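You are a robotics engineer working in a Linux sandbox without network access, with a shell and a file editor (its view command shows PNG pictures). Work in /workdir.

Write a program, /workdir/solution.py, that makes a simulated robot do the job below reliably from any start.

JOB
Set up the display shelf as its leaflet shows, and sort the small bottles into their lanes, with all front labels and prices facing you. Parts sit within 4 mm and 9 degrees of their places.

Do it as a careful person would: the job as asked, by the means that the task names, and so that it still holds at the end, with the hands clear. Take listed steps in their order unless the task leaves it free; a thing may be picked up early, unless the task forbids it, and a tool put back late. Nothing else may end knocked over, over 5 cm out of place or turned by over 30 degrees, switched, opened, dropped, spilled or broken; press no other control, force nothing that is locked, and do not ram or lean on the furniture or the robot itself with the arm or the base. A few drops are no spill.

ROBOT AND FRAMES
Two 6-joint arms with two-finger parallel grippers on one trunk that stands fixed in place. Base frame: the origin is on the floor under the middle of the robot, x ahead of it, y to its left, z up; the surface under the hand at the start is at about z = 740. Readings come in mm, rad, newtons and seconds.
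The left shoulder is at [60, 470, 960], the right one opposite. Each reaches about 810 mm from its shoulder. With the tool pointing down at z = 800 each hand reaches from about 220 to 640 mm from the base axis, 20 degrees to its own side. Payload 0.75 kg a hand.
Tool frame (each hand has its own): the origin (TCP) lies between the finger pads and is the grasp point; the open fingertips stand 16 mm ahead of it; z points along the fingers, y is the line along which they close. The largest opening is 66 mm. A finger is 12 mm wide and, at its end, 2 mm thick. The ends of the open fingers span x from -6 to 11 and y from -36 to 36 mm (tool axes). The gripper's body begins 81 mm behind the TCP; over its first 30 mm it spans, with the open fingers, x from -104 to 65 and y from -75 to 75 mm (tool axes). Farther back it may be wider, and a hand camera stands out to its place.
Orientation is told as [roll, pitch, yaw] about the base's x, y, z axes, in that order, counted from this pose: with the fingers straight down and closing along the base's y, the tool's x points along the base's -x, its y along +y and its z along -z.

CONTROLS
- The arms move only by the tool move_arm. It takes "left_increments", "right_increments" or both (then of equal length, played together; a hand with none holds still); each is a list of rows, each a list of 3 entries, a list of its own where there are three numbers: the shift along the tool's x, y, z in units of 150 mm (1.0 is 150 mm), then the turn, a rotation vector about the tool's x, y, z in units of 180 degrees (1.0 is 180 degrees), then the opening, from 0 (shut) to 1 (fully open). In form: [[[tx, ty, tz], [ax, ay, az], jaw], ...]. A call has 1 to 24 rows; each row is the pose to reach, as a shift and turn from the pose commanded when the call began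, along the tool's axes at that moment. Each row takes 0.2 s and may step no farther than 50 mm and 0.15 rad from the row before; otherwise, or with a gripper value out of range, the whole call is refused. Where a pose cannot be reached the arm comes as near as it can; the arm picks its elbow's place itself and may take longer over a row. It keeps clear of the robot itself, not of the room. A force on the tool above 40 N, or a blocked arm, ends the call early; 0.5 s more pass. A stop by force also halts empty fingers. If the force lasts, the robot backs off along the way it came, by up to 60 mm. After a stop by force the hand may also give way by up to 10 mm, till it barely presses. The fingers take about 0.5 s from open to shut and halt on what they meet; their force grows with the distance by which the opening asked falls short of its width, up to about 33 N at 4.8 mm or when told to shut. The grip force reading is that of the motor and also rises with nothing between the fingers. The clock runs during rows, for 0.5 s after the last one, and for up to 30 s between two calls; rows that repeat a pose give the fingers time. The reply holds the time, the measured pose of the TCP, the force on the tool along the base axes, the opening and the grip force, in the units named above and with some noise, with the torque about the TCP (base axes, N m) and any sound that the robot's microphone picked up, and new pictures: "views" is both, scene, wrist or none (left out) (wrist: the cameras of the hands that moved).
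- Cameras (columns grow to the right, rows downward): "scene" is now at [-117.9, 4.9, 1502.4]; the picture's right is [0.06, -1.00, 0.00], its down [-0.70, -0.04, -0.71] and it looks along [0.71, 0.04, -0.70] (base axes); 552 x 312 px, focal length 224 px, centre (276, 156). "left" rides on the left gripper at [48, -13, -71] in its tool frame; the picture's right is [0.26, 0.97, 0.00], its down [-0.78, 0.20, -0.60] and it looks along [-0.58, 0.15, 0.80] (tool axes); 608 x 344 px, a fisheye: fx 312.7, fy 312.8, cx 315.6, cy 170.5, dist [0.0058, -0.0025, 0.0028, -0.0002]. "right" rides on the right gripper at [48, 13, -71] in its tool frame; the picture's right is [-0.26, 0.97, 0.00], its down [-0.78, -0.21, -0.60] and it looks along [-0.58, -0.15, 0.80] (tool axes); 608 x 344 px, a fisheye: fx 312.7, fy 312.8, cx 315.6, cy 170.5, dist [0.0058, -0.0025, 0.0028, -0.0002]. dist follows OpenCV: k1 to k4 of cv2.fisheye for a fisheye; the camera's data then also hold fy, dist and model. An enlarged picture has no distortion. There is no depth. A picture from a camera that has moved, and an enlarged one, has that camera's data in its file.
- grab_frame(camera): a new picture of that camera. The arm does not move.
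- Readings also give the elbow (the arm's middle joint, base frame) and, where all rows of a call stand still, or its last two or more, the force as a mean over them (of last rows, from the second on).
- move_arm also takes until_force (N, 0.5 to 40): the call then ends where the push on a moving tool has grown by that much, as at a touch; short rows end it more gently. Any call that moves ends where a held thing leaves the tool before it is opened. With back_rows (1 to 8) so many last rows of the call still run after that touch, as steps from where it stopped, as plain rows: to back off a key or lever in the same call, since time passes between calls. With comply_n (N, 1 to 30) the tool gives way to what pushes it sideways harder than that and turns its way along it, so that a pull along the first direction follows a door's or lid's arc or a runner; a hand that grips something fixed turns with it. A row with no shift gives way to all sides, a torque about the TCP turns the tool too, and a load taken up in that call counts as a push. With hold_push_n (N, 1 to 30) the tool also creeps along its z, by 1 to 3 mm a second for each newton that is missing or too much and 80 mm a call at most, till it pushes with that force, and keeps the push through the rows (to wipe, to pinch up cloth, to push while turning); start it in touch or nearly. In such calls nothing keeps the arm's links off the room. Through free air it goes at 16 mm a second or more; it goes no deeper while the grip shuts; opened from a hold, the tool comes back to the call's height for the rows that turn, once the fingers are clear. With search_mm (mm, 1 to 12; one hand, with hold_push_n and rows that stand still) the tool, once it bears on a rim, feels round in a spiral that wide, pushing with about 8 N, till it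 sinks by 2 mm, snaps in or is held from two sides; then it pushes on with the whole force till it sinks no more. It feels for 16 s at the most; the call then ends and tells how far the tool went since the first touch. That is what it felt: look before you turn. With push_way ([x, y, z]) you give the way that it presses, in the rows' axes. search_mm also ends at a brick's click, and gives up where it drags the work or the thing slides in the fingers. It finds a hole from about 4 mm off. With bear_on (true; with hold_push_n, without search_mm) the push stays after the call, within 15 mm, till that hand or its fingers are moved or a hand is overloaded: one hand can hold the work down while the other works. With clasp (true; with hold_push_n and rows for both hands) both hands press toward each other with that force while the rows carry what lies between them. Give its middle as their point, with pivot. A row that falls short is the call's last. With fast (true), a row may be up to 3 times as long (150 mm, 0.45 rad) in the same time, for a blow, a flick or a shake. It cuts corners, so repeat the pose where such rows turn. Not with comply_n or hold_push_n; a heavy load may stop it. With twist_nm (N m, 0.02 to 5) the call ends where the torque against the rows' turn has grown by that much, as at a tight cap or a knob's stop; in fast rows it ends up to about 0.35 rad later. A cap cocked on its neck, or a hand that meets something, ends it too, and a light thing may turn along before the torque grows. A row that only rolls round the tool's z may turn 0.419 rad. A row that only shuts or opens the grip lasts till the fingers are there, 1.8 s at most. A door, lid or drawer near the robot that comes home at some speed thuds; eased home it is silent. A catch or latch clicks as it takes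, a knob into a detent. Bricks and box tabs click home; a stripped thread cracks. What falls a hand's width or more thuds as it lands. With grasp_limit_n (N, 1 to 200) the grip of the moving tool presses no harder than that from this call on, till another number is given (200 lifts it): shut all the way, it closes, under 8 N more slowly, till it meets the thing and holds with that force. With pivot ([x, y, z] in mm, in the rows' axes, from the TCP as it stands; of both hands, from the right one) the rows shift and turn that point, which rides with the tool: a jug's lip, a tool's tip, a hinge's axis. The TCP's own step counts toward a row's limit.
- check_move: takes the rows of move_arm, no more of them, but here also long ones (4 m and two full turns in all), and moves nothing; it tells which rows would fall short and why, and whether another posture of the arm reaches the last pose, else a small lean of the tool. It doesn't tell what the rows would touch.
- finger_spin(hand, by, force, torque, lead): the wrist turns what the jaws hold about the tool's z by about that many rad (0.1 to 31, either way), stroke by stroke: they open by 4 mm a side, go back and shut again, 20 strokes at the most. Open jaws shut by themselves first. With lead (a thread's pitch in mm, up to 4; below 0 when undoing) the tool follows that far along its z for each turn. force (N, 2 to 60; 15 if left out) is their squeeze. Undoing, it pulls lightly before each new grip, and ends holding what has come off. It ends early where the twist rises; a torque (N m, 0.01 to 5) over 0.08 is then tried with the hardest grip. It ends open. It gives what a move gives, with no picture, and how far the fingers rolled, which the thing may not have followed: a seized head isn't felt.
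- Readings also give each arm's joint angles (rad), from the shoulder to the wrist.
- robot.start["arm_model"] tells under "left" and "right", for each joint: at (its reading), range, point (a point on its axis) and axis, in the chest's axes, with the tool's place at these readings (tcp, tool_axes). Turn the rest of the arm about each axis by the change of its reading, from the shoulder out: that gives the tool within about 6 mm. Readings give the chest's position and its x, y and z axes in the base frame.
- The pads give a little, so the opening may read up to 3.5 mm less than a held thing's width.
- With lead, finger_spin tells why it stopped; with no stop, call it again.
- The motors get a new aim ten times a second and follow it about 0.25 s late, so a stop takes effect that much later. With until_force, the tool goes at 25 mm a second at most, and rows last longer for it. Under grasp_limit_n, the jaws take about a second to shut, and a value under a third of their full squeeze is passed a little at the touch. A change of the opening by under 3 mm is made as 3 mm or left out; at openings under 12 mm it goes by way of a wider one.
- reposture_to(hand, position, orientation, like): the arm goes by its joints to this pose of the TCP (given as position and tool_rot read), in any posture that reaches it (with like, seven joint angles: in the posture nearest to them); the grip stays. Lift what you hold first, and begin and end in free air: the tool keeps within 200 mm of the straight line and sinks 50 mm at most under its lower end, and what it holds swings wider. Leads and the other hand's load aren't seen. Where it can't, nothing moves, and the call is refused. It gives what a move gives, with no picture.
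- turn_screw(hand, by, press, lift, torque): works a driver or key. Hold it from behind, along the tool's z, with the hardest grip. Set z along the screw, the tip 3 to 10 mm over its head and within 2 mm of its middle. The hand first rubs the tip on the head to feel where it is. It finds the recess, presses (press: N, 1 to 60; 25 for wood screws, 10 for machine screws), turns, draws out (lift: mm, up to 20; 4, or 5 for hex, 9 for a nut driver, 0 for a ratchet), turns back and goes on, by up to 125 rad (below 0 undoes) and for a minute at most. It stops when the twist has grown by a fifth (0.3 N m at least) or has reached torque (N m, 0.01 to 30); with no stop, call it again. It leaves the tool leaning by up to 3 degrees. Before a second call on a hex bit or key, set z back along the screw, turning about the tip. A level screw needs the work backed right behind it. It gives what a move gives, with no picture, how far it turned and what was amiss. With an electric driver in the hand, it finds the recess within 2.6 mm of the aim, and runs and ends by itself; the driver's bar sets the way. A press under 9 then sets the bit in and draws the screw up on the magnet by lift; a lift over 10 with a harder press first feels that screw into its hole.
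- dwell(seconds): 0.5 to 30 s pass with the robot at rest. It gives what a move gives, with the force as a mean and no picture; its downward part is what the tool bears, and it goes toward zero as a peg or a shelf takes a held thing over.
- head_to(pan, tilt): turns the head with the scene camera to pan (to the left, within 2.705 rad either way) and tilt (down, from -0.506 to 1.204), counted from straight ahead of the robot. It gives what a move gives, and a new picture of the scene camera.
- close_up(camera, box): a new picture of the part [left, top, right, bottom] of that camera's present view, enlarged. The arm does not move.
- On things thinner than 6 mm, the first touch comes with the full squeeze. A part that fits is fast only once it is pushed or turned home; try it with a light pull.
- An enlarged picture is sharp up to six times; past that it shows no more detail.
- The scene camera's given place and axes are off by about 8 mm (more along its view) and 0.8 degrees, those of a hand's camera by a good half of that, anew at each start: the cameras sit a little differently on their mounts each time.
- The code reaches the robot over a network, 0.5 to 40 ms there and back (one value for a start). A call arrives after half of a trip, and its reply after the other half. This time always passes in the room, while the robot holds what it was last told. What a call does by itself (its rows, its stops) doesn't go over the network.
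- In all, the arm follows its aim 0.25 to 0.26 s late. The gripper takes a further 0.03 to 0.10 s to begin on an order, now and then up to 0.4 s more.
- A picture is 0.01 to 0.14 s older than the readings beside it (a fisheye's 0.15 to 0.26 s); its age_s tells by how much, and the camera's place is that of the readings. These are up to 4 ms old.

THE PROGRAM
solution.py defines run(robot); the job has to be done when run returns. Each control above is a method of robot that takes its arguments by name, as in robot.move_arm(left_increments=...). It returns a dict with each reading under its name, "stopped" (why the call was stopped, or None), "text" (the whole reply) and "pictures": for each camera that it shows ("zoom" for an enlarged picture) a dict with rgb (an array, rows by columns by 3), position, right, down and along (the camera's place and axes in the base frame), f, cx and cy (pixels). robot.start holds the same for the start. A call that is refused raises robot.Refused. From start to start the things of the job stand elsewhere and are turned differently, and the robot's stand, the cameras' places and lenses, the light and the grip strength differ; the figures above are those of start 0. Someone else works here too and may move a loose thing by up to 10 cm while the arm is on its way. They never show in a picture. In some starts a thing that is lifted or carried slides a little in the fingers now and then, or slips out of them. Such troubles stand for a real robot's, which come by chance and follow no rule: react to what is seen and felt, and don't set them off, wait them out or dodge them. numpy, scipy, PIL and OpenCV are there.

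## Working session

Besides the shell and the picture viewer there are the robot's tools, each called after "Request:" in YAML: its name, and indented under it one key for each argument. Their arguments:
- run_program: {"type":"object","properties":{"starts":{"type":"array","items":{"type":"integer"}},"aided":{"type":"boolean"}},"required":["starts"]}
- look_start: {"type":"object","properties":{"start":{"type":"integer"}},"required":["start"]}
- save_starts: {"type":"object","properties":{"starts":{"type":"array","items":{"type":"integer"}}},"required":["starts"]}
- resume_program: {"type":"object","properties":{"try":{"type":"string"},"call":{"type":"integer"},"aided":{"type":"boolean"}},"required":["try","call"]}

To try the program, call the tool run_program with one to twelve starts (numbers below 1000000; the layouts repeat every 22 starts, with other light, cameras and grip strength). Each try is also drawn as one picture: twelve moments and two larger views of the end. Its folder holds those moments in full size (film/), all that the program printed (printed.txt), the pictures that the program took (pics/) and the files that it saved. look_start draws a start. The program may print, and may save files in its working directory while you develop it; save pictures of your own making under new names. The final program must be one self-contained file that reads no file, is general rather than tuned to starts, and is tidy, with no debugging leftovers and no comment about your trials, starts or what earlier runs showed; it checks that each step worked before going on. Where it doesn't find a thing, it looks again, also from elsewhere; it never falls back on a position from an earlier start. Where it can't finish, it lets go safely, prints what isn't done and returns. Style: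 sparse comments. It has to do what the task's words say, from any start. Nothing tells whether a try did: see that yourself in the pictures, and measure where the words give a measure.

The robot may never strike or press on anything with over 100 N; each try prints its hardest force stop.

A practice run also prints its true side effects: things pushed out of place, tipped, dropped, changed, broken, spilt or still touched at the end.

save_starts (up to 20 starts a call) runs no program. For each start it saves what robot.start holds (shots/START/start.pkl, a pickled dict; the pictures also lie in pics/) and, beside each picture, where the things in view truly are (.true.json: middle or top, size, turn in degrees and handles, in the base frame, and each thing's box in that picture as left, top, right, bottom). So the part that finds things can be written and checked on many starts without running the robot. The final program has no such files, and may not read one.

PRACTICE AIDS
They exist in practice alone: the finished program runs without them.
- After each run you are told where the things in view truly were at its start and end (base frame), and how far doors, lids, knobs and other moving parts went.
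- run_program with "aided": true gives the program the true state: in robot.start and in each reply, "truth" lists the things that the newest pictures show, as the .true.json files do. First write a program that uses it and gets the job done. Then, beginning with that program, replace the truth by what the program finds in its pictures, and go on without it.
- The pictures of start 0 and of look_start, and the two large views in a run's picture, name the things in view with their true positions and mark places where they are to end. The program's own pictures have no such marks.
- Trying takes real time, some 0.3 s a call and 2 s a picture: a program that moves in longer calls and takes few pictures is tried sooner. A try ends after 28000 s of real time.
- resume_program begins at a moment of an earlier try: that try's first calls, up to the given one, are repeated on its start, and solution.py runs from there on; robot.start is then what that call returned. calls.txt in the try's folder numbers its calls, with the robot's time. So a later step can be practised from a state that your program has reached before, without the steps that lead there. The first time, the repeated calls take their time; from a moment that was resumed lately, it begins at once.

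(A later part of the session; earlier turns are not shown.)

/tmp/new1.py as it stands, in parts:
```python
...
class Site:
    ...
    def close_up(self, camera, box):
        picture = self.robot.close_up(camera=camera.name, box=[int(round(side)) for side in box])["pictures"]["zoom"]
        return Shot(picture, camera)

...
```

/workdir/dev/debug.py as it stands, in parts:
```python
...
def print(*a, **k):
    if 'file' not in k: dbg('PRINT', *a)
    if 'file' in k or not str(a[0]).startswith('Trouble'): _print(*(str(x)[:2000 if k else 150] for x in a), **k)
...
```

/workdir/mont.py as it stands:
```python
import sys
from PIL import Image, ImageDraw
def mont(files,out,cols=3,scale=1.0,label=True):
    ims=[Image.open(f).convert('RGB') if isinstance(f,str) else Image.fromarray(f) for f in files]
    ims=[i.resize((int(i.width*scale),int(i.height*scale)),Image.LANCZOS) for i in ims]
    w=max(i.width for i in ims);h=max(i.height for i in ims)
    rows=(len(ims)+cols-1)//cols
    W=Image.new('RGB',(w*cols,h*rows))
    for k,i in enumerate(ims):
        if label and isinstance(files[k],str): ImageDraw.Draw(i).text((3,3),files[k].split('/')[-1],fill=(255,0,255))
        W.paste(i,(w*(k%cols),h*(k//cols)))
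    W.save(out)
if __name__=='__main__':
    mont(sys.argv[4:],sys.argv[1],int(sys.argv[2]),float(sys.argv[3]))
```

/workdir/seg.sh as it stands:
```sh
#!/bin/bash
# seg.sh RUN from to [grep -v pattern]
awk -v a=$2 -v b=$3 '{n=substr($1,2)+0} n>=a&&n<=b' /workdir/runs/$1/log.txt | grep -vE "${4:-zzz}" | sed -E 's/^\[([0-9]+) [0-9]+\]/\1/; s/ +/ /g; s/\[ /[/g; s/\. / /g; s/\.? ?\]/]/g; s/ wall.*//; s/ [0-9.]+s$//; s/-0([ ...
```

View /workdir/m.png

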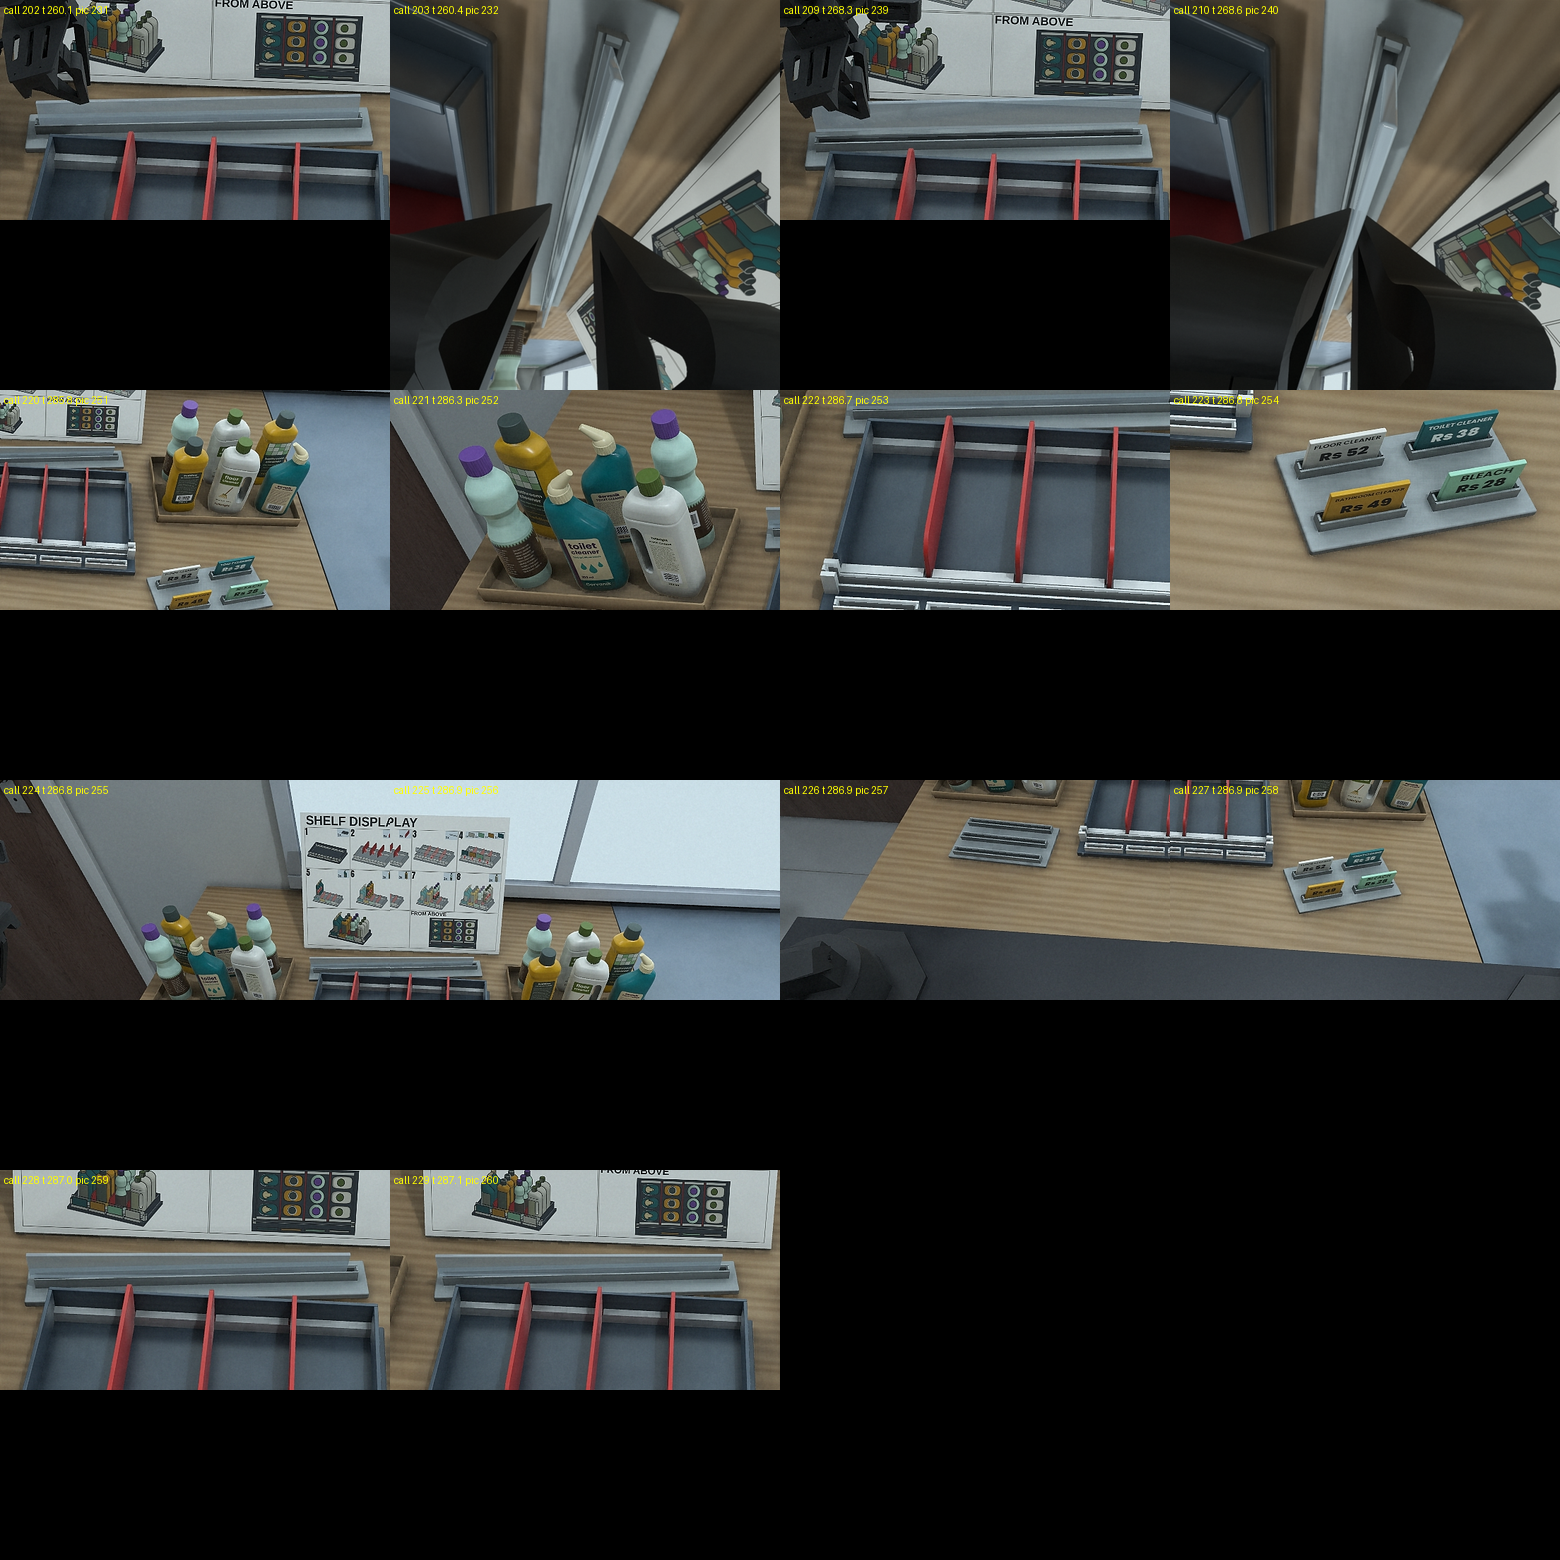

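```bash
cd /workdir && ./seg.sh 051_start312 220 300 "things|plan|ticket|bleach|toilet|floor|bathroom|label|divider" 170 | awk '!s[$0]++' | head -120
```

```text
228 fit scene guard stand .85 [-.2 .1 -.3 0 0 0]
229 fit scene front guard .87 [-.4 .1 -.1 0 -3.9 -1.5]
229 fit scene front guard .88 [-.4 -.1 0 0 -3.9 -1.5]
229 fit scene platform 1.0 [.2 0 0 0 0 0]
229 SEARCH 10227 True 8 set() [0 1 2 3]
229 REVIEW 2.2/0 .6/0 1.9/0 None None None None None None None None None None None None None None None None None shelf [404.1 71.7 740 0 0 .4]
229 PICK left front guard [638 94 748 0 -4 5] tool z [.19, -.33, -.93] x [-.02, .94, -.34] at [-3 111 38] room .11
230 go left [435 372 983] err [-.2 .9 -4.2] [-.1 .7 .2] w 20.9 
231 go left [623 204 880] err [-.6 .4 -4.5] [.2 .4 .1] w 20.9 
232 go left [623 204 820] err [-.2 -.2 -1.4] [.1 .3 .1] w 20.9 
234 fit scene front guard .86 [-.1 -.1 0 0 -.2 0]
234 fit left front guard .65 [-.7 .3 -.1 0 0 -.1]
234 fit scene front guard .91 [-.2 8 .1 0 -.1 0]
234 fit left front guard .6 [-.4 0 -.1 -.1 -.1 -.2]
235 go left [623 204 786] err [15.3 2.4 32.3] [-1.6 -3.5 .7] w 20.0 
236 go left [623 204 786] err [14.1 2 32.4] [-1.7 -3.2 1] w 19.8 
237 go left [623 204 786] err [13.7 1.9 32.4] [-1.5 -3.4 1] w 19.6 
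238 go left [623 204 786] err [11.7 1.2 32.6] [-1.3 -3 .8] w 19.8 
239 go left [623 204 786] err [8.7 .2 32.6] [-1 -2.5 .4] w 20.2 
240 grip left 0 .0 22.8 shift [.8 -1 2.5 .2 0 .7]
241 grip left 15.0 13.6 .0 shift [-1 2.1 -1.5 -.3 -.3 0]
242 go left [633 204 843] err [-12.3 -6.7 -21.6] [1.4 2.5 -1.5] w 15.0 
242 PRINT Trouble: the fingers missed the front guard.
243 go left [621 197 881] err [-6.7 -3 -16.7] [.9 1.7 -.7] w 15.0 
244 go left [432 367 972] err [-4.5 .1 -2.5] [.2 .6 -.3] w 15.0 
245 go left [250 540 1080] err [-2.2 -.2 2.9] [.3 -.9 -.3] w 15.0 
255 fit scene guard stand .88 [-.1 .1 -.2 0 0 0]
256 fit scene front guard .87 [-.3 0 0 0 -3.9 -1.5]
256 fit scene front guard .87 [-.3 -.1 0 0 -3.9 -1.5]
256 fit scene platform 1.0 [.1 0 0 0 0 0]
256 SEARCH 10254 True 8 set() [0 1 2 3]
256 REVIEW 2.2/0 .6/0 2.0/0 None None None None None None None None None None None None None None None None None shelf [404.1 71.7 740 0 0 .4]
256 PICK left front guard [638 94 748 0 -4 5] tool z [.28, -.48, -.83] x [.06, .88, -.48] at [-5 28 37] room .04
257 go left [438 331 960] err [-.7 -1.8 -8.2] [.2 1.1 -.1] w 25.1 
258 go left [628 122 835] err [-2.3 -.6 -7] [.4 .7 0] w 25.1 
259 go left [628 122 820] err [-1.7 2.3 -7.1] [.4 .5 .3] w 25.1 
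261 fit scene front guard .81 [0 .1 0 0 -.2 0]
261 fit left front guard .63 [-.3 .1 0 0 .1 .1]
261 fit scene front guard .89 [-.3 6.3 .2 0 0 0]
261 fit left front guard .64 [-.2 0 .1 0 -.1 0]
262 go left [627 128 820] err [-.1 .9 -5] [.2 .3 -.4] w 25.1 
263 go left [627 128 785] err [-1 -.1 -.4] [0 .2 .1] w 25.1 
264 grip left 0 3.1 31.0 shift [-.1 1 .4 -.2 0 -.8]
265 go left [627 128 815] err [0 -1.3 -.3] [0 -.2 -.1] w 3.1 F[3.4, -2.0, -5.2]
267 fit scene front guard .9 [1.4 .2 2.5 2.1 -.5 -.3]
267 fit left front guard .77 [.8 0 -.5 -.1 0 0]
267 fit scene front guard .96 [0 -.3 4.9 2.3 -.5 -.2]
267 fit left front guard .81 [1.2 0 -1.1 .2 .2 .1]
267 CARRY left front guard [404 72 757 0 0 0]
268 go left [628 127 891] err [1 -.6 .6] [-.2 .1 .2] w 3.1 
270 fit scene front guard .91 [-.4 0 -.7 .1 -.2 0]
270 fit left front guard .79 [0 0 0 0 0 0]
270 fit scene front guard .91 [-.3 0 -.9 .1 -.2 -.1]
270 fit left front guard .78 [0 0 .2 .1 0 0]
271 go left [400 101 862] err [.7 -.9 4.3] [-.3 -.5 -.2] w 3.1 
273 fit scene front guard .89 [.6 -.8 3.6 -.3 -.3 .1]
273 fit left front guard .73 [-.3 -.1 -.5 -.1 -.1 0]
273 fit scene front guard .94 [.3 -.9 4.1 -.2 -.4 .1]
273 fit left front guard .68 [-.5 -.2 -.7 -.2 -.1 0]
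273 put
274 go left [402 102 830] err [-1.4 .9 -2.4] [.2 .2 -.1] w 3.1 
275 go left [402 102 830] err [2 -.4 2.9] [-.1 -.5 .2] w 3.1 
276 go left [402 102 830] err [-.6 -.1 -.8] [.1 .3 -.2] w 3.1 
278 fit scene front guard .98 [.1 .1 .4 0 -.2 0]
278 fit left front guard .74 [-.2 0 -.1 -.1 -.1 -.1]
278 fit scene front guard .98 [.1 .1 .5 0 -.2 .1]
278 fit left front guard .76 [-.2 0 0 -.3 -.1 -.1]
279 go left [403 102 816] err [.2 .7 .3] [.1 -.1 .4] w 3.1 
281 fit scene front guard .95 [.1 .1 .2 .2 -.1 0]
281 fit left front guard .66 [-.1 0 0 -.1 0 0]
281 fit left front guard .65 [-.1 0 .1 -.1 0 0]
282 go left [404 102 816] err [.4 -.9 .4] [-.3 -.2 .1] w 3.1 
283 go left [404 102 816] err [.5 -.7 -.2] [-.2 -.2 0] w 3.1 
284 go left [404 102 816] err [-.2 .1 -.3] [0 0 -.2] w 3.1 
285 go left [404 102 804] err [.5 .9 .5] [-.1 -.1 .1] w 3.1 F[.1, .7, 3.9]
287 fit scene front guard .97 [0 .1 -.1 .4 -.1 0]
287 fit left front guard .7 [-.2 0 .1 -.1 0 -.1]
287 fit scene front guard .97 [.1 .1 -.1 .4 -.1 0]
287 fit left front guard .72 [-.3 0 .2 -.2 0 -.1]
288 go left [404 102 792] err [.2 .1 -.1] [0 -.1 .1] w 3.1 F[-3.0, 3.2, 2.7]
289 go left [404 102 783] err [1 -1.6 6.1] [-.2 -.4 -.4] w 3.1 F[-9.6, 9.9, 14.7]
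290 go left [404 102 779] err [1 -1.4 10.3] [-.6 -.6 -.8] w 3.1 F[-10.2, 10.1, 21.4]
291 go left [404 102 777] err [1.1 -1.4 11.7] [-.7 -.8 -.8] w 3.1 F[-8.0, 9.6, 24.5]
293 fit scene front guard .91 [0 0 .3 -.3 .2 0]
293 fit left front guard .59 [.1 0 -.1 .2 0 .2]
293 fit scene front guard .92 [-.1 .1 .3 -.4 .2 -.1]
293 fit left front guard .58 [.2 0 -.3 .4 .1 .3]
294 go left [405 101 830] err [.3 -.3 1.5] [-.1 -.1 -.2] w 3.1 F[2.5, -1.7, -6.1]
296 fit scene front guard .98 [.1 .2 -.3 .6 -.3 .1]
296 fit left front guard .73 [0 0 -.1 -.1 0 0]
296 fit left front guard .72 [0 0 -.1 -.1 0 0]
297 go left [403 104 829] err [-1.2 .1 .9] [0 .2 -.3] w 3.1 
298 go left [403 104 829] err [-.9 .2 -.6] [0 .3 .1] w 3.1 
300 fit scene front guard .99 [0 0 0 .3 0 0]
300 fit left front guard .73 [0 0 -.1 0 0 0]
300 fit scene front guard .99 [0 0 -.1 .3 0 0]
300 fit left front guard .72 [0 0 0 -.1 0 0]
```

```bash
cd /workdir && cat src/c_vision.py; sed -n 110,276p src/a_geom.py
```

```text
# ---------------------------------------------------------------- fitting models to pictures

def log_colour(rgb):
    return np.log(rgb + np.float32(14))


class Shot:
    """An enlarged picture, and the frame of the camera that took it."""

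    def __init__(self, picture, camera):
        self.rgb = np.asarray(picture["rgb"], np.float32)
        self.f, self.centre = picture["f"], np.array([picture["cx"], picture["cy"]]) - 0.5
        self.size = np.array(self.rgb.shape[1::-1])
        self.camera, self.smooth = camera, cv2.GaussianBlur(self.rgb, (0, 0), 0.7)

    def pixels(self, points):
        return points[..., :2] / np.maximum(points[..., 2:], 1.0) * self.f + self.centre

    def inside(self, pixels, margin=3):
        return ((pixels > margin) & (pixels < self.size - 1 - margin)).all(-1)

    def colours(self, pixels, image=None):
        image, flat = self.rgb if image is None else image, np.float32(pixels).reshape(1, -1, 2)
        found = [cv2.remap(image, flat[:, first:first + 30000], None, cv2.INTER_LINEAR, borderMode=cv2.BORDER_REPLICATE)
                 for first in range(0, flat.shape[1], 30000)]
        return np.hstack(found).reshape(*pixels.shape[:-1], 3)

    def cast(self, pixels, bodies):
        """What the models show at these pixels: depth, colour (nan if unknown) and the body's index."""
        eye = self.camera.T
        rays = np.c_[(pixels - self.centre) / self.f, np.ones(len(pixels))]
        depth = (TABLE_Z - 3 - eye[2, 3]) / np.minimum(rays @ eye[2, :3], -0.01)
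        on_table = (np.abs(apply(eye, rays * depth[:, None])[:, :2] - (470, 60)) < (310, 540)).all(1)
        colour = np.where(on_table[:, None], np.array(WOOD, float), np.nan)
        owner = np.full(len(pixels), -1)
        u, v = pixels.T
        for index, (shape, T) in enumerate(bodies):
            seen = inv(eye) @ T
            boxes = apply(seen, shape.boxes)
            flat = self.pixels(boxes)
            low, high = flat.min(1), flat.max(1)
            near = boxes[..., 2].min(1) < 1
            low[near], high[near] = -1e5, 1e5
            shown = np.flatnonzero((boxes[..., 2].max(1) > 1) & (high > 0).all(1) & (low < self.size).all(1))
            origin = inv(seen)[:3, 3]
            for k in shown:
                at = np.flatnonzero((u > low[k, 0]) & (u < high[k, 0]) & (v > low[k, 1]) & (v < high[k, 1]))
                if not len(at):
                    continue
                normals, offsets, paint = shape.solids[k]
                slope = rays[at] @ (seen[:3, :3] @ normals.T) + 1e-12
                reach = (offsets - normals @ origin) / slope
                entries = np.where(slope < 0, reach, -1e9)
                entry = entries.max(1)
                hit = (entry < np.where(slope > 0, reach, 1e9).min(1)) & (entry > 12) & (entry < depth[at])
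                at = at[hit]
                depth[at], owner[at] = entry[hit], index
                colour[at] = np.nan if paint is None else paint
                if shape.patches:
                    colour[at] = shape.printed(origin + rays[at] @ seen[:3, :3] * depth[at, None], paint)
                rise = (normals @ T[2, :3])[entries[hit].argmax(1)]
                colour[at] *= (0.64 + np.maximum(0.36 * rise, 0.2 * rise))[:, None]
        return depth, colour, owner

    def surface(self, bodies):
        """Points of the first body, in its own axes, that show clear of its outline, and their log colours."""
        shape, T = bodies[0]
        seen = inv(self.camera.T) @ T
        box = self.pixels(apply(seen, shape.corners)).clip(0, self.size - 1)
        step, scale = np.ptp(box, axis=0).max() / 120 + 0.01, self.f / norm(seen[:3, 3])
        grid = np.stack(np.meshgrid(*(np.arange(a, b + step, step) for a, b in zip(box.min(0), box.max(0)))), -1)
        depth, _, owner = (a.reshape(*grid.shape[:2], -1) for a in self.cast(grid.reshape(-1, 2), bodies))
        shown = distance_transform_edt(np.pad(owner[..., 0] == 0, 1))[1:-1, 1:-1] * step > 2 * scale
        points = apply(inv(seen), np.dstack([(grid - self.centre) / self.f * depth, depth]))
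        colours = self.colours(grid, cv2.GaussianBlur(self.rgb, (0, 0), max(0.6 * scale, 0.5)))
        return points[shown], log_colour(colours[shown])


class Outline:
    """Points on the visible edges of some bodies, with the change of colour expected across each."""

    def __init__(self, shot, targets, bodies, gap=5.0, most=900):
        self.shot, self.bodies, parts = shot, bodies, []
        self.shades = np.unique(np.float32([-1, 1]) * min(shape.shading for shape, _ in targets))[:, None, None]
        for index, (shape, T) in enumerate(targets):
            seen = inv(shot.camera.T) @ T
            ends, faces = apply(seen, shape.edges[:, :2]), shape.edges[:, 2:] @ seen[:3, :3].T
            facing = (faces * ends.mean(1, keepdims=True)).sum(2) < 0
            ends = ends[((facing[:, 0] != facing[:, 1]) | (shape.creases & facing[:, 0])) & (ends[..., 2].max(1) > 15)]
            length = np.minimum(norm(np.diff(shot.pixels(ends), axis=1)[:, 0], axis=1), 900)
            count = np.where(length > 2 * gap, 2 * (length / 2 / gap) ** 0.7, length / gap)
            count = np.diff(np.floor(np.r_[0, np.cumsum(count)])).astype(int)
            edge = np.repeat(np.arange(len(ends)), count)
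            share = (np.arange(len(edge)) - (np.cumsum(count) - count)[edge] + 0.7) / (count[edge] + 0.4)
            along = ends[edge, 1] - ends[edge, 0]
            parts.append(np.c_[ends[edge, 0] + along * share[:, None], unit(along), np.full(len(edge), index)])
        rows = np.vstack(parts)
        rows = rows[(rows[:, 2] > 15) & shot.inside(shot.pixels(rows[:, :3]))]
        rows = rows[np.random.default_rng(0).permutation(len(rows))[:3 * most]]
        self.points, self.target = rows[:, :3], rows[:, 6].astype(int)
        self.pixels = shot.pixels(self.points)
        self.normals = unit(shot.pixels(self.points + rows[:, 3:6]) - self.pixels) @ [[0, 1], [-1, 0]]
        self.change, nearest = self.expected(0.8, slice(None))
        depth = self.points[:, 2]
        keep = np.flatnonzero((norm(self.change, axis=1) > 0.22) & (nearest > depth - 5 - 6 * depth / shot.f))[:most]
        for field in ("points", "target", "pixels", "normals", "change"):
            setattr(self, field, getattr(self, field)[keep])

    def expected(self, width, some):
        pixels, sides = np.tile(self.pixels[some], (2, 1)), np.vstack([self.normals[some], -self.normals[some]])
        depth, colour, _ = self.shot.cast(pixels + sides * width, self.bodies)
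        unknown = np.isnan(colour[:, 0])
        if unknown.any():
            colour[unknown] = self.shot.colours((pixels + sides * (width + 8))[unknown], self.shot.smooth)
        tone = log_colour(colour).reshape(2, -1, 3)
        return (tone[0] - tone[1]) * ~unknown.reshape(2, -1, 1).all(0), depth.reshape(2, -1).min(0)

    def motion(self, twists):
        """The points' shifts in the camera's axes for each direction of the state."""
        own = twists[self.target]
        return own[:, :3] + np.cross(own[:, 3:], self.points[:, :, None], axis=1)

    def across(self, motion):
        """The same, as pixels across the edges."""
        rays = self.points[:, :2] / self.points[:, 2:]
        flat = (motion[:, :2] - rays[:, :, None] * motion[:, 2:]) * (self.shot.f / self.points[:, 2, None, None])
        return (flat * self.normals[:, :, None]).sum(1)

    def search(self, motion):
        """Coarse-to-fine random search of the prior; gives some good, distinct states."""
        rng, some = np.random.default_rng(1), slice(0, 260)
        across = self.across(motion)
        power = across.T @ across / len(across)
        width = np.clip(np.sqrt(np.trace(power)) / 2.5, 1.5, 20)
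        states = rng.normal(size=(2500 if width > 3 else 600, len(power))) * 1.2
        states[0] = 0
        tone = log_colour(self.shot.rgb)
        points, motion = self.points[some].astype(np.float32), motion[some].astype(np.float32)
        while True:
            image = cv2.GaussianBlur(tone, (0, 0), width * 0.5)
            change = self.expected(width, some)[0] if width > 1.5 else self.change[some]
            gauge = (change / (norm(change, axis=1, keepdims=True) ** 2 + 0.1)).astype(np.float32)
            side = self.normals[some] * width
            scatter = np.linalg.cholesky(inv(2 * np.eye(len(power)) + power / (0.6 * width) ** 2))
            for scale in (1.0, 0.6, 0.6):
                shifts = (states.astype(np.float32) @ motion.reshape(-1, len(power)).T).reshape(len(states), -1, 3)
                pixels = self.shot.pixels(points + shifts)
                step = self.shot.colours(pixels + side, image) - self.shot.colours(pixels - side, image)
                match = np.tanh(2 * np.einsum("knc,nc->kn", step, gauge)).sum(1)
                score = match / max((norm(change, axis=1) > 0.2).sum(), 30) - 0.003 * (states ** 2).sum(1)
                best = distinct(states[np.argsort(-score)[:200]], power, 0.5 * width, 24)
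                parents = best[(len(best) * rng.random(500) ** 2).astype(int)]
                states = np.vstack([best, parents + scale * rng.normal(size=parents.shape) @ scatter.T])
            if width <= 1.5:
                return distinct(best, power, 1.5, 4)
            width = max(width / 2, 1.5)

    def measure(self, pixels, reach):
        """The offset across each edge, from these pixels to the picture's edge, and how clear that is."""
        steps = np.arange(-reach - 2, reach + 2.01, 0.5)
        strip = self.shot.colours(pixels[:, None] + self.normals[:, None] * steps[:, None], self.shot.smooth)
        changes = self.change + self.shades
        lines = (strip * (unit(changes) / (strip.mean(1) + 14))[:, :, None]).sum(3)
        slope = (lines[..., 4:] - lines[..., :-4]).max(0)
        left, mid, right = slope[:, :-2], slope[:, 1:-1], slope[:, 2:]
        clarity = np.clip((mid - 0.025) / (0.22 * norm(changes, axis=2).min(0).clip(0.22, 1.5)[:, None]), 0, None)
        merit = np.where((mid >= left) & (mid > right), clarity / (1 + clarity), 0)
        merit *= np.exp(-0.5 * (steps[3:-3] / reach) ** 2)
        at = np.arange(len(pixels)), merit.argmax(1)
        fine = 0.25 * (right[at] - left[at]) / np.maximum(2 * mid[at] - left[at] - right[at], 1e-6)
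        weight = np.minimum(clarity[at], 1) * (merit[at] > 0.15) * self.shot.inside(pixels)
        return steps[3:-3][at[1]] + np.clip(fine, -0.25, 0.25), weight

    def refine(self, motion, state, prior, slack, reaches):
        """Robust least squares from a state; gives it, its information and each point's agreement."""
        across = self.across(motion)
        noise = np.hypot(0.35, slack[self.target] * self.shot.f / self.points[:, 2])
        worth = np.minimum(40 / np.bincount(self.target)[self.target], 0.35) / noise ** 2
        for reach in reaches:
            offset, weight = self.measure(self.shot.pixels(self.points + motion @ state), reach)
            aim = offset + across @ state
            for tolerance in (reach, reach / 2, reach / 4):
                agree = weight / (1 + ((aim - across @ state) / np.maximum(tolerance, 2 * noise)) ** 2) ** 2
                weighted = across.T * agree * worth
                information = np.eye(len(state)) + weighted @ across
                state = np.linalg.solve(information, weighted @ aim + prior)
        return state, information, weight * np.exp(-0.5 * ((aim - across @ state) / (0.6 + 1.5 * noise)) ** 2)


def distinct(states, power, gap, most):
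    spots = states @ np.linalg.cholesky(power + 1e-9 * np.eye(len(power)))
    free, chosen = np.ones(len(states), bool), []
    while free.any() and len(chosen) < most:
        chosen.append(free.argmax())
        free &= norm(spots - spots[chosen[-1]], axis=1) > gap
    return states[chosen]


def fit(shot, things, bodies, least):
    """Fits things to a picture and, if that share of their edges agrees, takes it into the estimate.

    bodies() lists all that may show. Gives the share that agrees, less a toll for a surprising fit,
    or None if too little is in view.
    """
    belief, camera = shot.camera.belief, shot.camera
    scale = np.array([1, 1, 1, 200, 200, 200])[:, None]
    rows = np.array([adjoint(inv(camera.T)) @ (thing.jacobian() - camera.jacobian()) for thing in things])
    basis = belief.basis(np.vstack(rows * scale))
    twists, slack = rows @ basis, np.array([thing.shape.slack for thing in things])
    before = [frame.local for frame in belief.frames]
    total, share = np.zeros(basis.shape[1]), None
    for lap in range(3):
        outline = Outline(shot, [(thing.shape, thing.T) for thing in things], bodies())
        if len(outline.points) < 14 or not len(total):
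            share = None
            break
        motion = outline.motion(twists)
        starts = [0 * total] + ([] if lap else list(outline.search(motion)))
        tries = [outline.refine(motion, start, -total, slack, (3, 2) if lap else (4, 2.5)) for start in starts]
        step, information, agree = max(tries, key=lambda t: t[2].mean() - 0.003 * ((t[0] + total) ** 2).sum())
        belief.shift(basis @ step)
        total, share = total + step, agree.mean()
        if lap and np.abs(outline.across(motion) @ step).mean() < 0.5:
            break
    if share is not None and share >= least:
        belief.cov -= basis @ (np.eye(len(total)) - inv(information)) @ basis.T
    else:
        for frame, local in zip(belief.frames, before):
            frame.local = local
    return share and share - np.clip(0.003 * (total @ total - len(total)), 0, 0.15)


def unshaded(values, points, level=0.0):
    """Values at points of a surface, less their mean and their smooth trend; level keeps some of the mean."""
    trends = np.c_[np.ones(len(points)), (points - points.mean(0)) / 20]
    return values - values @ trends @ inv(trends.T @ trends + len(points) * np.diag([level, 0.1, 0.1, 0.1])) @ trends.T


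def colour_misfit(shape, points, tone):
    low = points[:, 2] < 118
    if low.sum() < 30:
        return 0.3
    misses = tone[low] - log_colour(shape.printed(points[low], shape.lofts[0][1]))
    misses += (unshaded(misses.mean(1), points[low], 0.03) - misses.mean(1))[:, None]
    return np.log1p((misses ** 2).mean(1) / 0.1).mean()


def label_odds(shape, points, tone, turns):
    """How likely each further turn of a round bottle is, by the lettering round it."""
    band = (points[:, 2] > shape.patches[0][2] + 2.5) & (points[:, 2] < shape.patches[0][3] - 3)
    points, cells = points[band], len(np.unique(points[band] // 5, axis=0))
    if cells < 15:
        return np.ones(len(turns))
    seen = unshaded(tone[band].mean(1), points)
    wanted = [log_colour(shape.printed(apply(about("z", -turn), points), BLACK)).mean(1) for turn in turns]
    wanted = unshaded(np.array(wanted), points)
    gain = np.clip(wanted @ seen / ((wanted ** 2).sum(1) + 1e-9), 0.6, 1.4)
    misfits = ((seen - gain[:, None] * wanted) ** 2).mean(1) + 0.002
    return (misfits.min() / misfits) ** (cells / 6)
        for frame, local, parent in saved[1]:
            frame.local, frame.parent = local, parent

    def shift(self, step):
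        for frame in self.frames:
            frame.nudge(step[frame.span])

    def basis(self, rows):
        """The state's directions, of unit prior variance, that these rows can tell apart."""
        cross = self.cov @ rows.T
        values, vectors = np.linalg.eigh(rows @ cross)
        keep = values > 1e-6
        return cross @ vectors[:, keep] / np.sqrt(values[keep])

    def observe(self, rows, misses, sigma):
        cross = self.cov @ rows.T
        gain = cross @ inv(rows @ cross + np.diag(np.square(sigma)))
        self.cov -= gain @ cross.T
        self.cov = (self.cov + self.cov.T) / 2
        self.shift(gain @ misses)


def spread(x, y, z, roll, pitch, yaw):
    """Standard deviations of a pose, from mm and degrees."""
    return np.array([x, y, z, roll * DEG, pitch * DEG, yaw * DEG])


class Frame:
    """An uncertain pose, relative to a parent frame or to the room."""

    def __init__(self, belief, local, sigma, parent=None, shape=None, name=""):
        self.belief, self.local, self.parent, self.shape, self.name = belief, local, parent, shape, name
        self.span = belief.add(self, sigma)

    @property
    def T(self):
        return self.local if self.parent is None else self.parent.T @ self.local

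    def jacobian(self):
        J = np.zeros((6, len(self.belief.cov))) if self.parent is None else self.parent.jacobian()
        J[:, self.span] += adjoint(self.T)
        return J

    def nudge(self, step):
        self.local = self.local @ twist(step)

    def loosen(self, sigma, centre=np.eye(4)):
        A = adjoint(centre)
        self.belief.cov[self.span, self.span] += A @ np.diag(np.square(sigma)) @ A.T

    def reset(self, local, sigma, parent=None):
        self.local, self.parent = local, parent
        self.belief.cov[self.span] = self.belief.cov[:, self.span] = 0
        self.loosen(sigma)

    def spin(self, angle):
        A, cov = adjoint(about("z", -angle)), self.belief.cov
        self.local = self.local @ about("z", angle)
        cov[self.span] = A @ cov[self.span]
        cov[:, self.span] = cov[:, self.span] @ A.T

    def rows_against(self, other):
        """How this frame's pose, relative to another and in its own axes, follows from the state."""
        return adjoint(inv(self.T)) @ (self.jacobian() - (0 if other is None else other.jacobian()))

    def pin(self, other, local, sigma):
        """Takes in that this frame stands at a pose relative to another, as a slot or a floor makes it."""
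        miss = inv(self.T) @ (local if other is None else other.T @ local)
        self.belief.observe(self.rows_against(other), np.r_[miss[:3, 3], turn_of(miss)], sigma)


# ---------------------------------------------------------------- solids

class Shape:
    """Convex solids and their edges, lofted through stacks of polygons: (rings, colour) pairs.

    A loft without a colour is a rough one: it only hides what lies behind it. Labels have crisp edges and
    lettering has none; both are (from, to: degrees round from the front, low, high, colour). Slack is how
    far the real edges may be off, and shading how far the log brightness of its faces may.
    """

    def __init__(self, *lofts, labels=(), lettering=(), slack=0.15, shading=0.0):
        self.lofts, self.solids, self.patches = lofts, [], [*labels, *lettering]
        self.slack, self.shading = slack, shading
        edges, painted, boxes = [], [], []
        for rings, colour in lofts:
            rings = np.array(rings, float)
            ahead, mid = np.roll(rings, -1, 1), rings.mean(1)
            lid = unit(np.cross(rings - mid[:, None], ahead - mid[:, None]).sum(1))
            sense = np.sign(lid[0] @ (mid[-1] - mid[0]))
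            lid *= sense
            side = sense * unit(np.cross(ahead[1:] - rings[:-1], rings[1:] - ahead[:-1]))
            for k, normals in enumerate(side):
                corners = rings[k:k + 2].reshape(-1, 3)
                normals = np.vstack([normals, -lid[k], lid[k + 1]])
                self.solids.append((normals, (corners @ normals.T).max(0), colour))
                boxes.append(list(itertools.product(*zip(corners.min(0), corners.max(0)))))
            ends = np.ones_like(side[:1])
            faces = np.vstack([-lid[0] * ends, side, lid[-1] * ends])
            edges.append(np.vstack([np.stack([rings, ahead, faces[:-1], faces[1:]], 2),
                                    np.stack([rings[:-1], rings[1:], side, np.roll(side, 1, 1)], 2)]).reshape(-1, 4, 3))
            painted += [colour is not None] * len(edges[-1])
        edges = np.vstack(edges)
        self.boxes = np.array(boxes)
        self.low, self.high = self.boxes.min((0, 1)), self.boxes.max((0, 1))
        self.corners = np.array(list(itertools.product(*zip(self.low, self.high))))
        most = max(len(offsets) for _, offsets, _ in self.solids)
        self.planes = np.stack([np.resize(np.c_[solid[:2]], (most, 4)) for solid in self.solids], 1)
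        self.edges = np.vstack([edges[painted]] + [self.border(*label[:4]) for label in labels])
        self.creases = (self.edges[:, 2] * self.edges[:, 3]).sum(1) < 0.6
        self.creases[sum(painted):] = True

    def skin(self):
        """Points all over the surface."""
        points = []
        for rings, colour in self.lofts:
            rings, gap = np.array(rings, float), 14 if colour is None else 8
            rings = np.vstack([0 * rings[:1] + rings[0].mean(0), rings, 0 * rings[:1] + rings[-1].mean(0)])
            for lower, upper in zip(rings, rings[1:]):
                band = np.linspace(lower, upper, int(norm(upper - lower, axis=1).max() / gap) + 2).transpose(1, 0, 2)
                points += [np.linspace(a, b, int(norm(b - a, axis=1).max() / gap) + 1, endpoint=False).reshape(-1, 3)
                           for a, b in zip(band, np.roll(band, -1, 0))]
        return np.unique(np.vstack(points).round(), axis=0)

    def border(self, first, last, low, high):
        bearings = np.linspace(first, last, (last - first) // 15 + 2) * DEG
        out = np.c_[-np.cos(bearings), -np.sin(bearings), 0 * bearings]
        out, hubs = np.vstack([out, out[::-1]]), np.repeat([(0, 0, low), (0, 0, high)], len(out), 0)
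        probes = hubs + np.arange(0.1, 40, 0.2)[:, None, None] * out
        points = hubs + out * 0.2 * (self.distance(probes.reshape(-1, 3)) < 0).reshape(-1, len(out), 1).sum(0)
        return np.stack([points, np.roll(points, -1, 0), out, out], 1)

    def printed(self, points, ground):
        """The colours at points of the surface."""
        colours, bearing = np.tile(np.float32(ground), (len(points), 1)), np.arctan2(-points[:, 1], -points[:, 0]) / DEG
        for first, last, low, high, ink in self.patches:
            colours[((bearing - first) % 360 < last - first) & (points[:, 2] > low) & (points[:, 2] < high)] = ink
        return colours

    def distance(self, points):
        """How far the points are from the surface, at the least."""
        planes = self.planes.astype(np.float32)
        return (planes[..., :3] @ points.T.astype(np.float32) - planes[..., 3:]).max(0).min(0)


def rect(x0, x1, y0, y1, z):
    return [(x0, y0, z), (x1, y0, z), (x1, y1, z), (x0, y1, z)]


def block(x0, x1, y0, y1, z0, z1, colour=None, bevel=None):
    """A box; bevel gives the top's insets on its four sides and the height of the slope."""
    if bevel is None:
        return [rect(x0, x1, y0, y1, z0), rect(x0, x1, y0, y1, z1)], colour
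    a, b, c, d, height = bevel
    return [rect(x0, x1, y0, y1, z0), rect(x0, x1, y0, y1, z1 - height),
            rect(x0 + a, x1 - b, y0 + c, y1 - d, z1)], colour


def moved(lofts, x, y, z=0.0):
    return [(np.array(rings) + (x, y, z), colour) for rings, colour in lofts]


def paired(axis, *lofts):
    mirror = np.where(np.arange(3) == "xyz".index(axis), -1, 1)
    return list(lofts) + [(np.array(rings) * mirror, colour) for rings, colour in lofts]
```

```bash
cd /workdir && cp solution.py /tmp/dbg051.py && cat > solution.py <<'EOF'
import numpy as np
def run(robot):
    print(robot.start["text"][:900])
    r=robot.dwell(seconds=1); print({k:r[k] for k in r if k.startswith("left")})
    g=robot.grab_frame(camera="scene")
    print([t for t in g["truth"] if "guard" in t["name"]])
    robot.close_up(camera="scene",box=[200,70,340,150])
    robot.grab_frame(camera="left")
EOF
sed -n 205,217p runs/051_start312/calls.txt
```

```text
205 264.1 s move_arm
206 265.2 s move_arm
207 266.1 s move_arm
208 268.3 s move_arm
209 268.3 s close_up
210 268.6 s close_up
211 271.2 s move_arm
212 271.9 s reposture_to
213 272.6 s move_arm
214 274.0 s move_arm
215 275.9 s move_arm
216 278.2 s move_arm
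217 282.1 s move_arm
```

Request:
resume_program:
  try: "051_start312"
  call: 215
  aided: true

```text
start 312: the program ran to its end; ended at 277 s after 4 calls; force stops 0; side effects: none; picture: runs/052_start312/film.png
truly, at the start (base frame, mm): lane divider middle [359.0, 380.0, 775.0], turned -93.0 degrees; lane divider middle [393.0, 378.0, 775.0], turned -93.0 degrees; lane divider middle [427.0, 377.0, 775.0], turned -93.0 degrees; front guard middle [642.0, 86.0, 768.0], turned -84.0 degrees; toilet cleaner ticket middle [386.0, -266.0, 771.0], turned -75.0 degrees; bathroom cleaner ticket middle [315.0, -185.0, 771.0], turned -75.0 degrees; bleach ticket middle [340.0, -278.0, 771.0], turned -75.0 degrees; floor cleaner ticket middle [361.0, -173.0, 771.0], turned -75.0 degrees; small bleach bottle middle [537.0, 521.0, 837.0], turned 49.0 degrees; small toilet cleaner bottle middle [535.0, 434.0, 829.0], turned -83.0 degrees; small floor cleaner bottle middle [534.0, 345.0, 829.0], turned 81.0 degrees; small bathroom cleaner bottle middle [615.0, 520.0, 829.0], turned -105.0 degrees; small toilet cleaner bottle middle [614.0, 430.0, 829.0], turned 104.0 degrees; small bleach bottle middle [612.0, 344.0, 837.0], turned -161.0 degrees; small bathroom cleaner bottle middle [540.0, -192.0, 829.0], turned 98.0 degrees; small floor cleaner bottle middle [543.0, -279.0, 829.0], turned -98.0 degrees
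truly, at the end (base frame, mm): lane divider middle [496.0, -13.0, 783.0], turned 0.0 degrees; lane divider middle [496.0, 142.0, 783.0], turned 180.0 degrees; lane divider middle [495.0, 65.0, 783.0], turned 180.0 degrees; front guard middle [637.0, 93.0, 774.0], turned -83.0 degrees; toilet cleaner ticket middle [386.0, -266.0, 771.0], turned -75.0 degrees; bathroom cleaner ticket middle [315.0, -185.0, 771.0], turned -75.0 degrees; bleach ticket middle [340.0, -278.0, 771.0], turned -75.0 degrees; floor cleaner ticket middle [361.0, -173.0, 771.0], turned -75.0 degrees; small bleach bottle middle [537.0, 521.0, 837.0], turned 49.0 degrees; small toilet cleaner bottle middle [535.0, 434.0, 829.0], turned -83.0 degrees; small floor cleaner bottle middle [534.0, 345.0, 829.0], turned 81.0 degrees; small bathroom cleaner bottle middle [615.0, 520.0, 829.0], turned -105.0 degrees; small toilet cleaner bottle middle [614.0, 430.0, 829.0], turned 104.0 degrees; small bleach bottle middle [612.0, 344.0, 837.0], turned -161.0 degrees; small bathroom cleaner bottle middle [540.0, -192.0, 829.0], turned 98.0 degrees; small floor cleaner bottle middle [543.0, -279.0, 829.0], turned -98.0 degrees
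time: 275.9
left_position: [619.2, 205.1, 834.1]
left_tool_rot: [-0.045, -0.314, -1.45]
left_force: [-2.1, -0.3, -2.5]
left_ft_torque: [-0.09, -0.19, 0.09]
left_grip_width: 16.1
left_finger_force: 0.2
left_joint angles: [0.347, 1.124, 0.0, 0.485, 0.302, 1.435, -1.138]
left_elbow: [339.0, 369.0, 1036.0]
right_position: [250.5, -545.7, 1084.1]
right_tool_rot: [0.005, 0.054, -0.023]
right_force: [0.5, 0.0, 0.0]
right_ft_torque: [0.01, 0.01, -0.01]
right_grip_width: 66.0
right_finger_force: 0.1
right_joint angles: [-0.365, -0.471, 0.0, 1.944, -0.014, 1.723, -0.346]
right_elbow: [-18.0, -440.1, 1254.0]
left joints allow a turn about the tool's z of: [1.92, -4.189]
chest position: [0.0, 0.1, 960.1]
chest axes: [[1.0, 0.0, 0.0], [0.0, 1.0, 0.0], [0.0, 0.0, 1.0]]
head pan, tilt: [0.082, 0.82]
{'left_position': [619.3, 205.2, 834.5], 'left_tool_rot': [-0.043, -0.314, -1.45], 'left_force': [-0.6, -0.1, -2.7], 'left_mean force': [-2.13, 0.53, -2.22], 'left_ft_torque': [-0.06, -0.19, 0.09], 'left_grip_width': 16.1, 'left_finger_force': 0.1, 'left_joint angles': [0.347, 1.124, 0.0, 0.485, 0.302, 1.435, -1.138], 'left_elbow': [339.0, 369.0, 1036.0]}
[{'name': 'front guard', 'centre': [637.0, 93.0, 774.0], 'size': [322.0, 4.0, 40.0], 'yaw': -83.0, 'tilt': 12, 'foot_top_z': [748.0, 800.0]}]
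```

```bash
cd /workdir && cp /tmp/dbg051.py solution.py; cat dev/mont.py; python3 - <<'EOF'
import cv2,numpy as np
ids=[260,266,269,272,277,286,292,295]
ims=[cv2.resize(cv2.imread(f'/workdir/runs/051_start312/snap/{i}.png'),None,fx=1.4,fy=1.4,interpolation=cv2.INTER_CUBIC) for i in ids]
for im,i in zip(ims,ids): cv2.putText(im,str(i),(5,20),0,.7,(0,255,255),2)
cv2.imwrite('/workdir/m.png',np.vstack([np.hstack(ims[k:k+2]) for k in range(0,8,2)]))
EOF
ls dev; sed -n 1,60p dev/dg.py
```

```text
import sys,glob,os
from PIL import Image, ImageDraw
r=glob.glob('/workdir/runs/'+sys.argv[1]+'*')[0]; lo,hi=int(sys.argv[2]),int(sys.argv[3]); which=sys.argv[4] if len(sys.argv)>4 else 'both'
calls=[l.split() for l in open(r+'/calls.txt')]
cu=[(int(c[0]),float(c[1])) for c in calls if c[3]=='close_up']
ids=sorted(int(os.path.basename(f).split('_')[0]) for f in glob.glob(r+'/pics/*_zoom.png'))
ims=[]
for i,(c,t) in zip(ids,cu[-len(ids):]):
    if lo<=c<=hi:
        im=Image.open(f'{r}/pics/{i:03d}_zoom.png').convert('RGB'); hand=im.size[0]==608
        if which=='scene' and hand or which=='hand' and not hand: continue
        w,h=im.size; im=im.resize((390,390*h//w),Image.LANCZOS); ImageDraw.Draw(im).text((4,4),f'call {c} t {t} pic {i}',fill=(255,255,0)); ims.append(im)
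H=max(im.size[1] for im in ims)
M=Image.new('RGB',(390*4,H*((len(ims)+3)//4)))
for k,im in enumerate(ims): M.paste(im,(390*(k%4),H*(k//4)))
M.save('/workdir/m.png'); print(len(ims))
arm.pkl
b0.pkl
b1.pkl
b2.pkl
b_models_param.py
ba.py
ba_shelf.py
base0.py
bench.py
bias.py
bp.py
c_wide_colour.py
cal_finger.py
cal_shelf.py
calib.py
deadend.py
debug.py
dg.py
ed.py
ends.py
exp1.py
exp2.py
exp3.py
exp_pivot.py
exp_slip.py
fake.py
fake2.py
fall1.py
fall2.py
fall3.py
fall4.py
fall5.py
final.py
fromsnap.py
held.pkl
held.py
held2.pkl
lab.pkl
lib.py
loc1.pkl
loc3.pkl
loc8.pkl
mont.py
o.txt
o0.txt
o1.txt
o2.txt
plansim.py
plat.py
post.pkl
probe.py
ps.sh
regrip.py
rule.py
setd.py
show.py
snap.py
snap2.py
split.py
t1.py
t10.py
t11.py
t12.py
t13.py
t14.py
t15.py
t16.py
t17.py
t18.py
t19.py
t2.py
t20.py
t21.py
t3.py
t4.py
t5.py
t6.py
t7.py
t8.py
t9.py
tex_bathroom.npy
tex_bleach.npy
tex_floor.npy
tex_toilet.npy
topple.py
truth.py
v1.py
v2.py
views.pkl
from deadend import *
k=int(sys.argv[1])
for seed in range(int(sys.argv[2]),int(sys.argv[3])):
    for n in range(k,22,2): test(n,4,3,3,seed)
```

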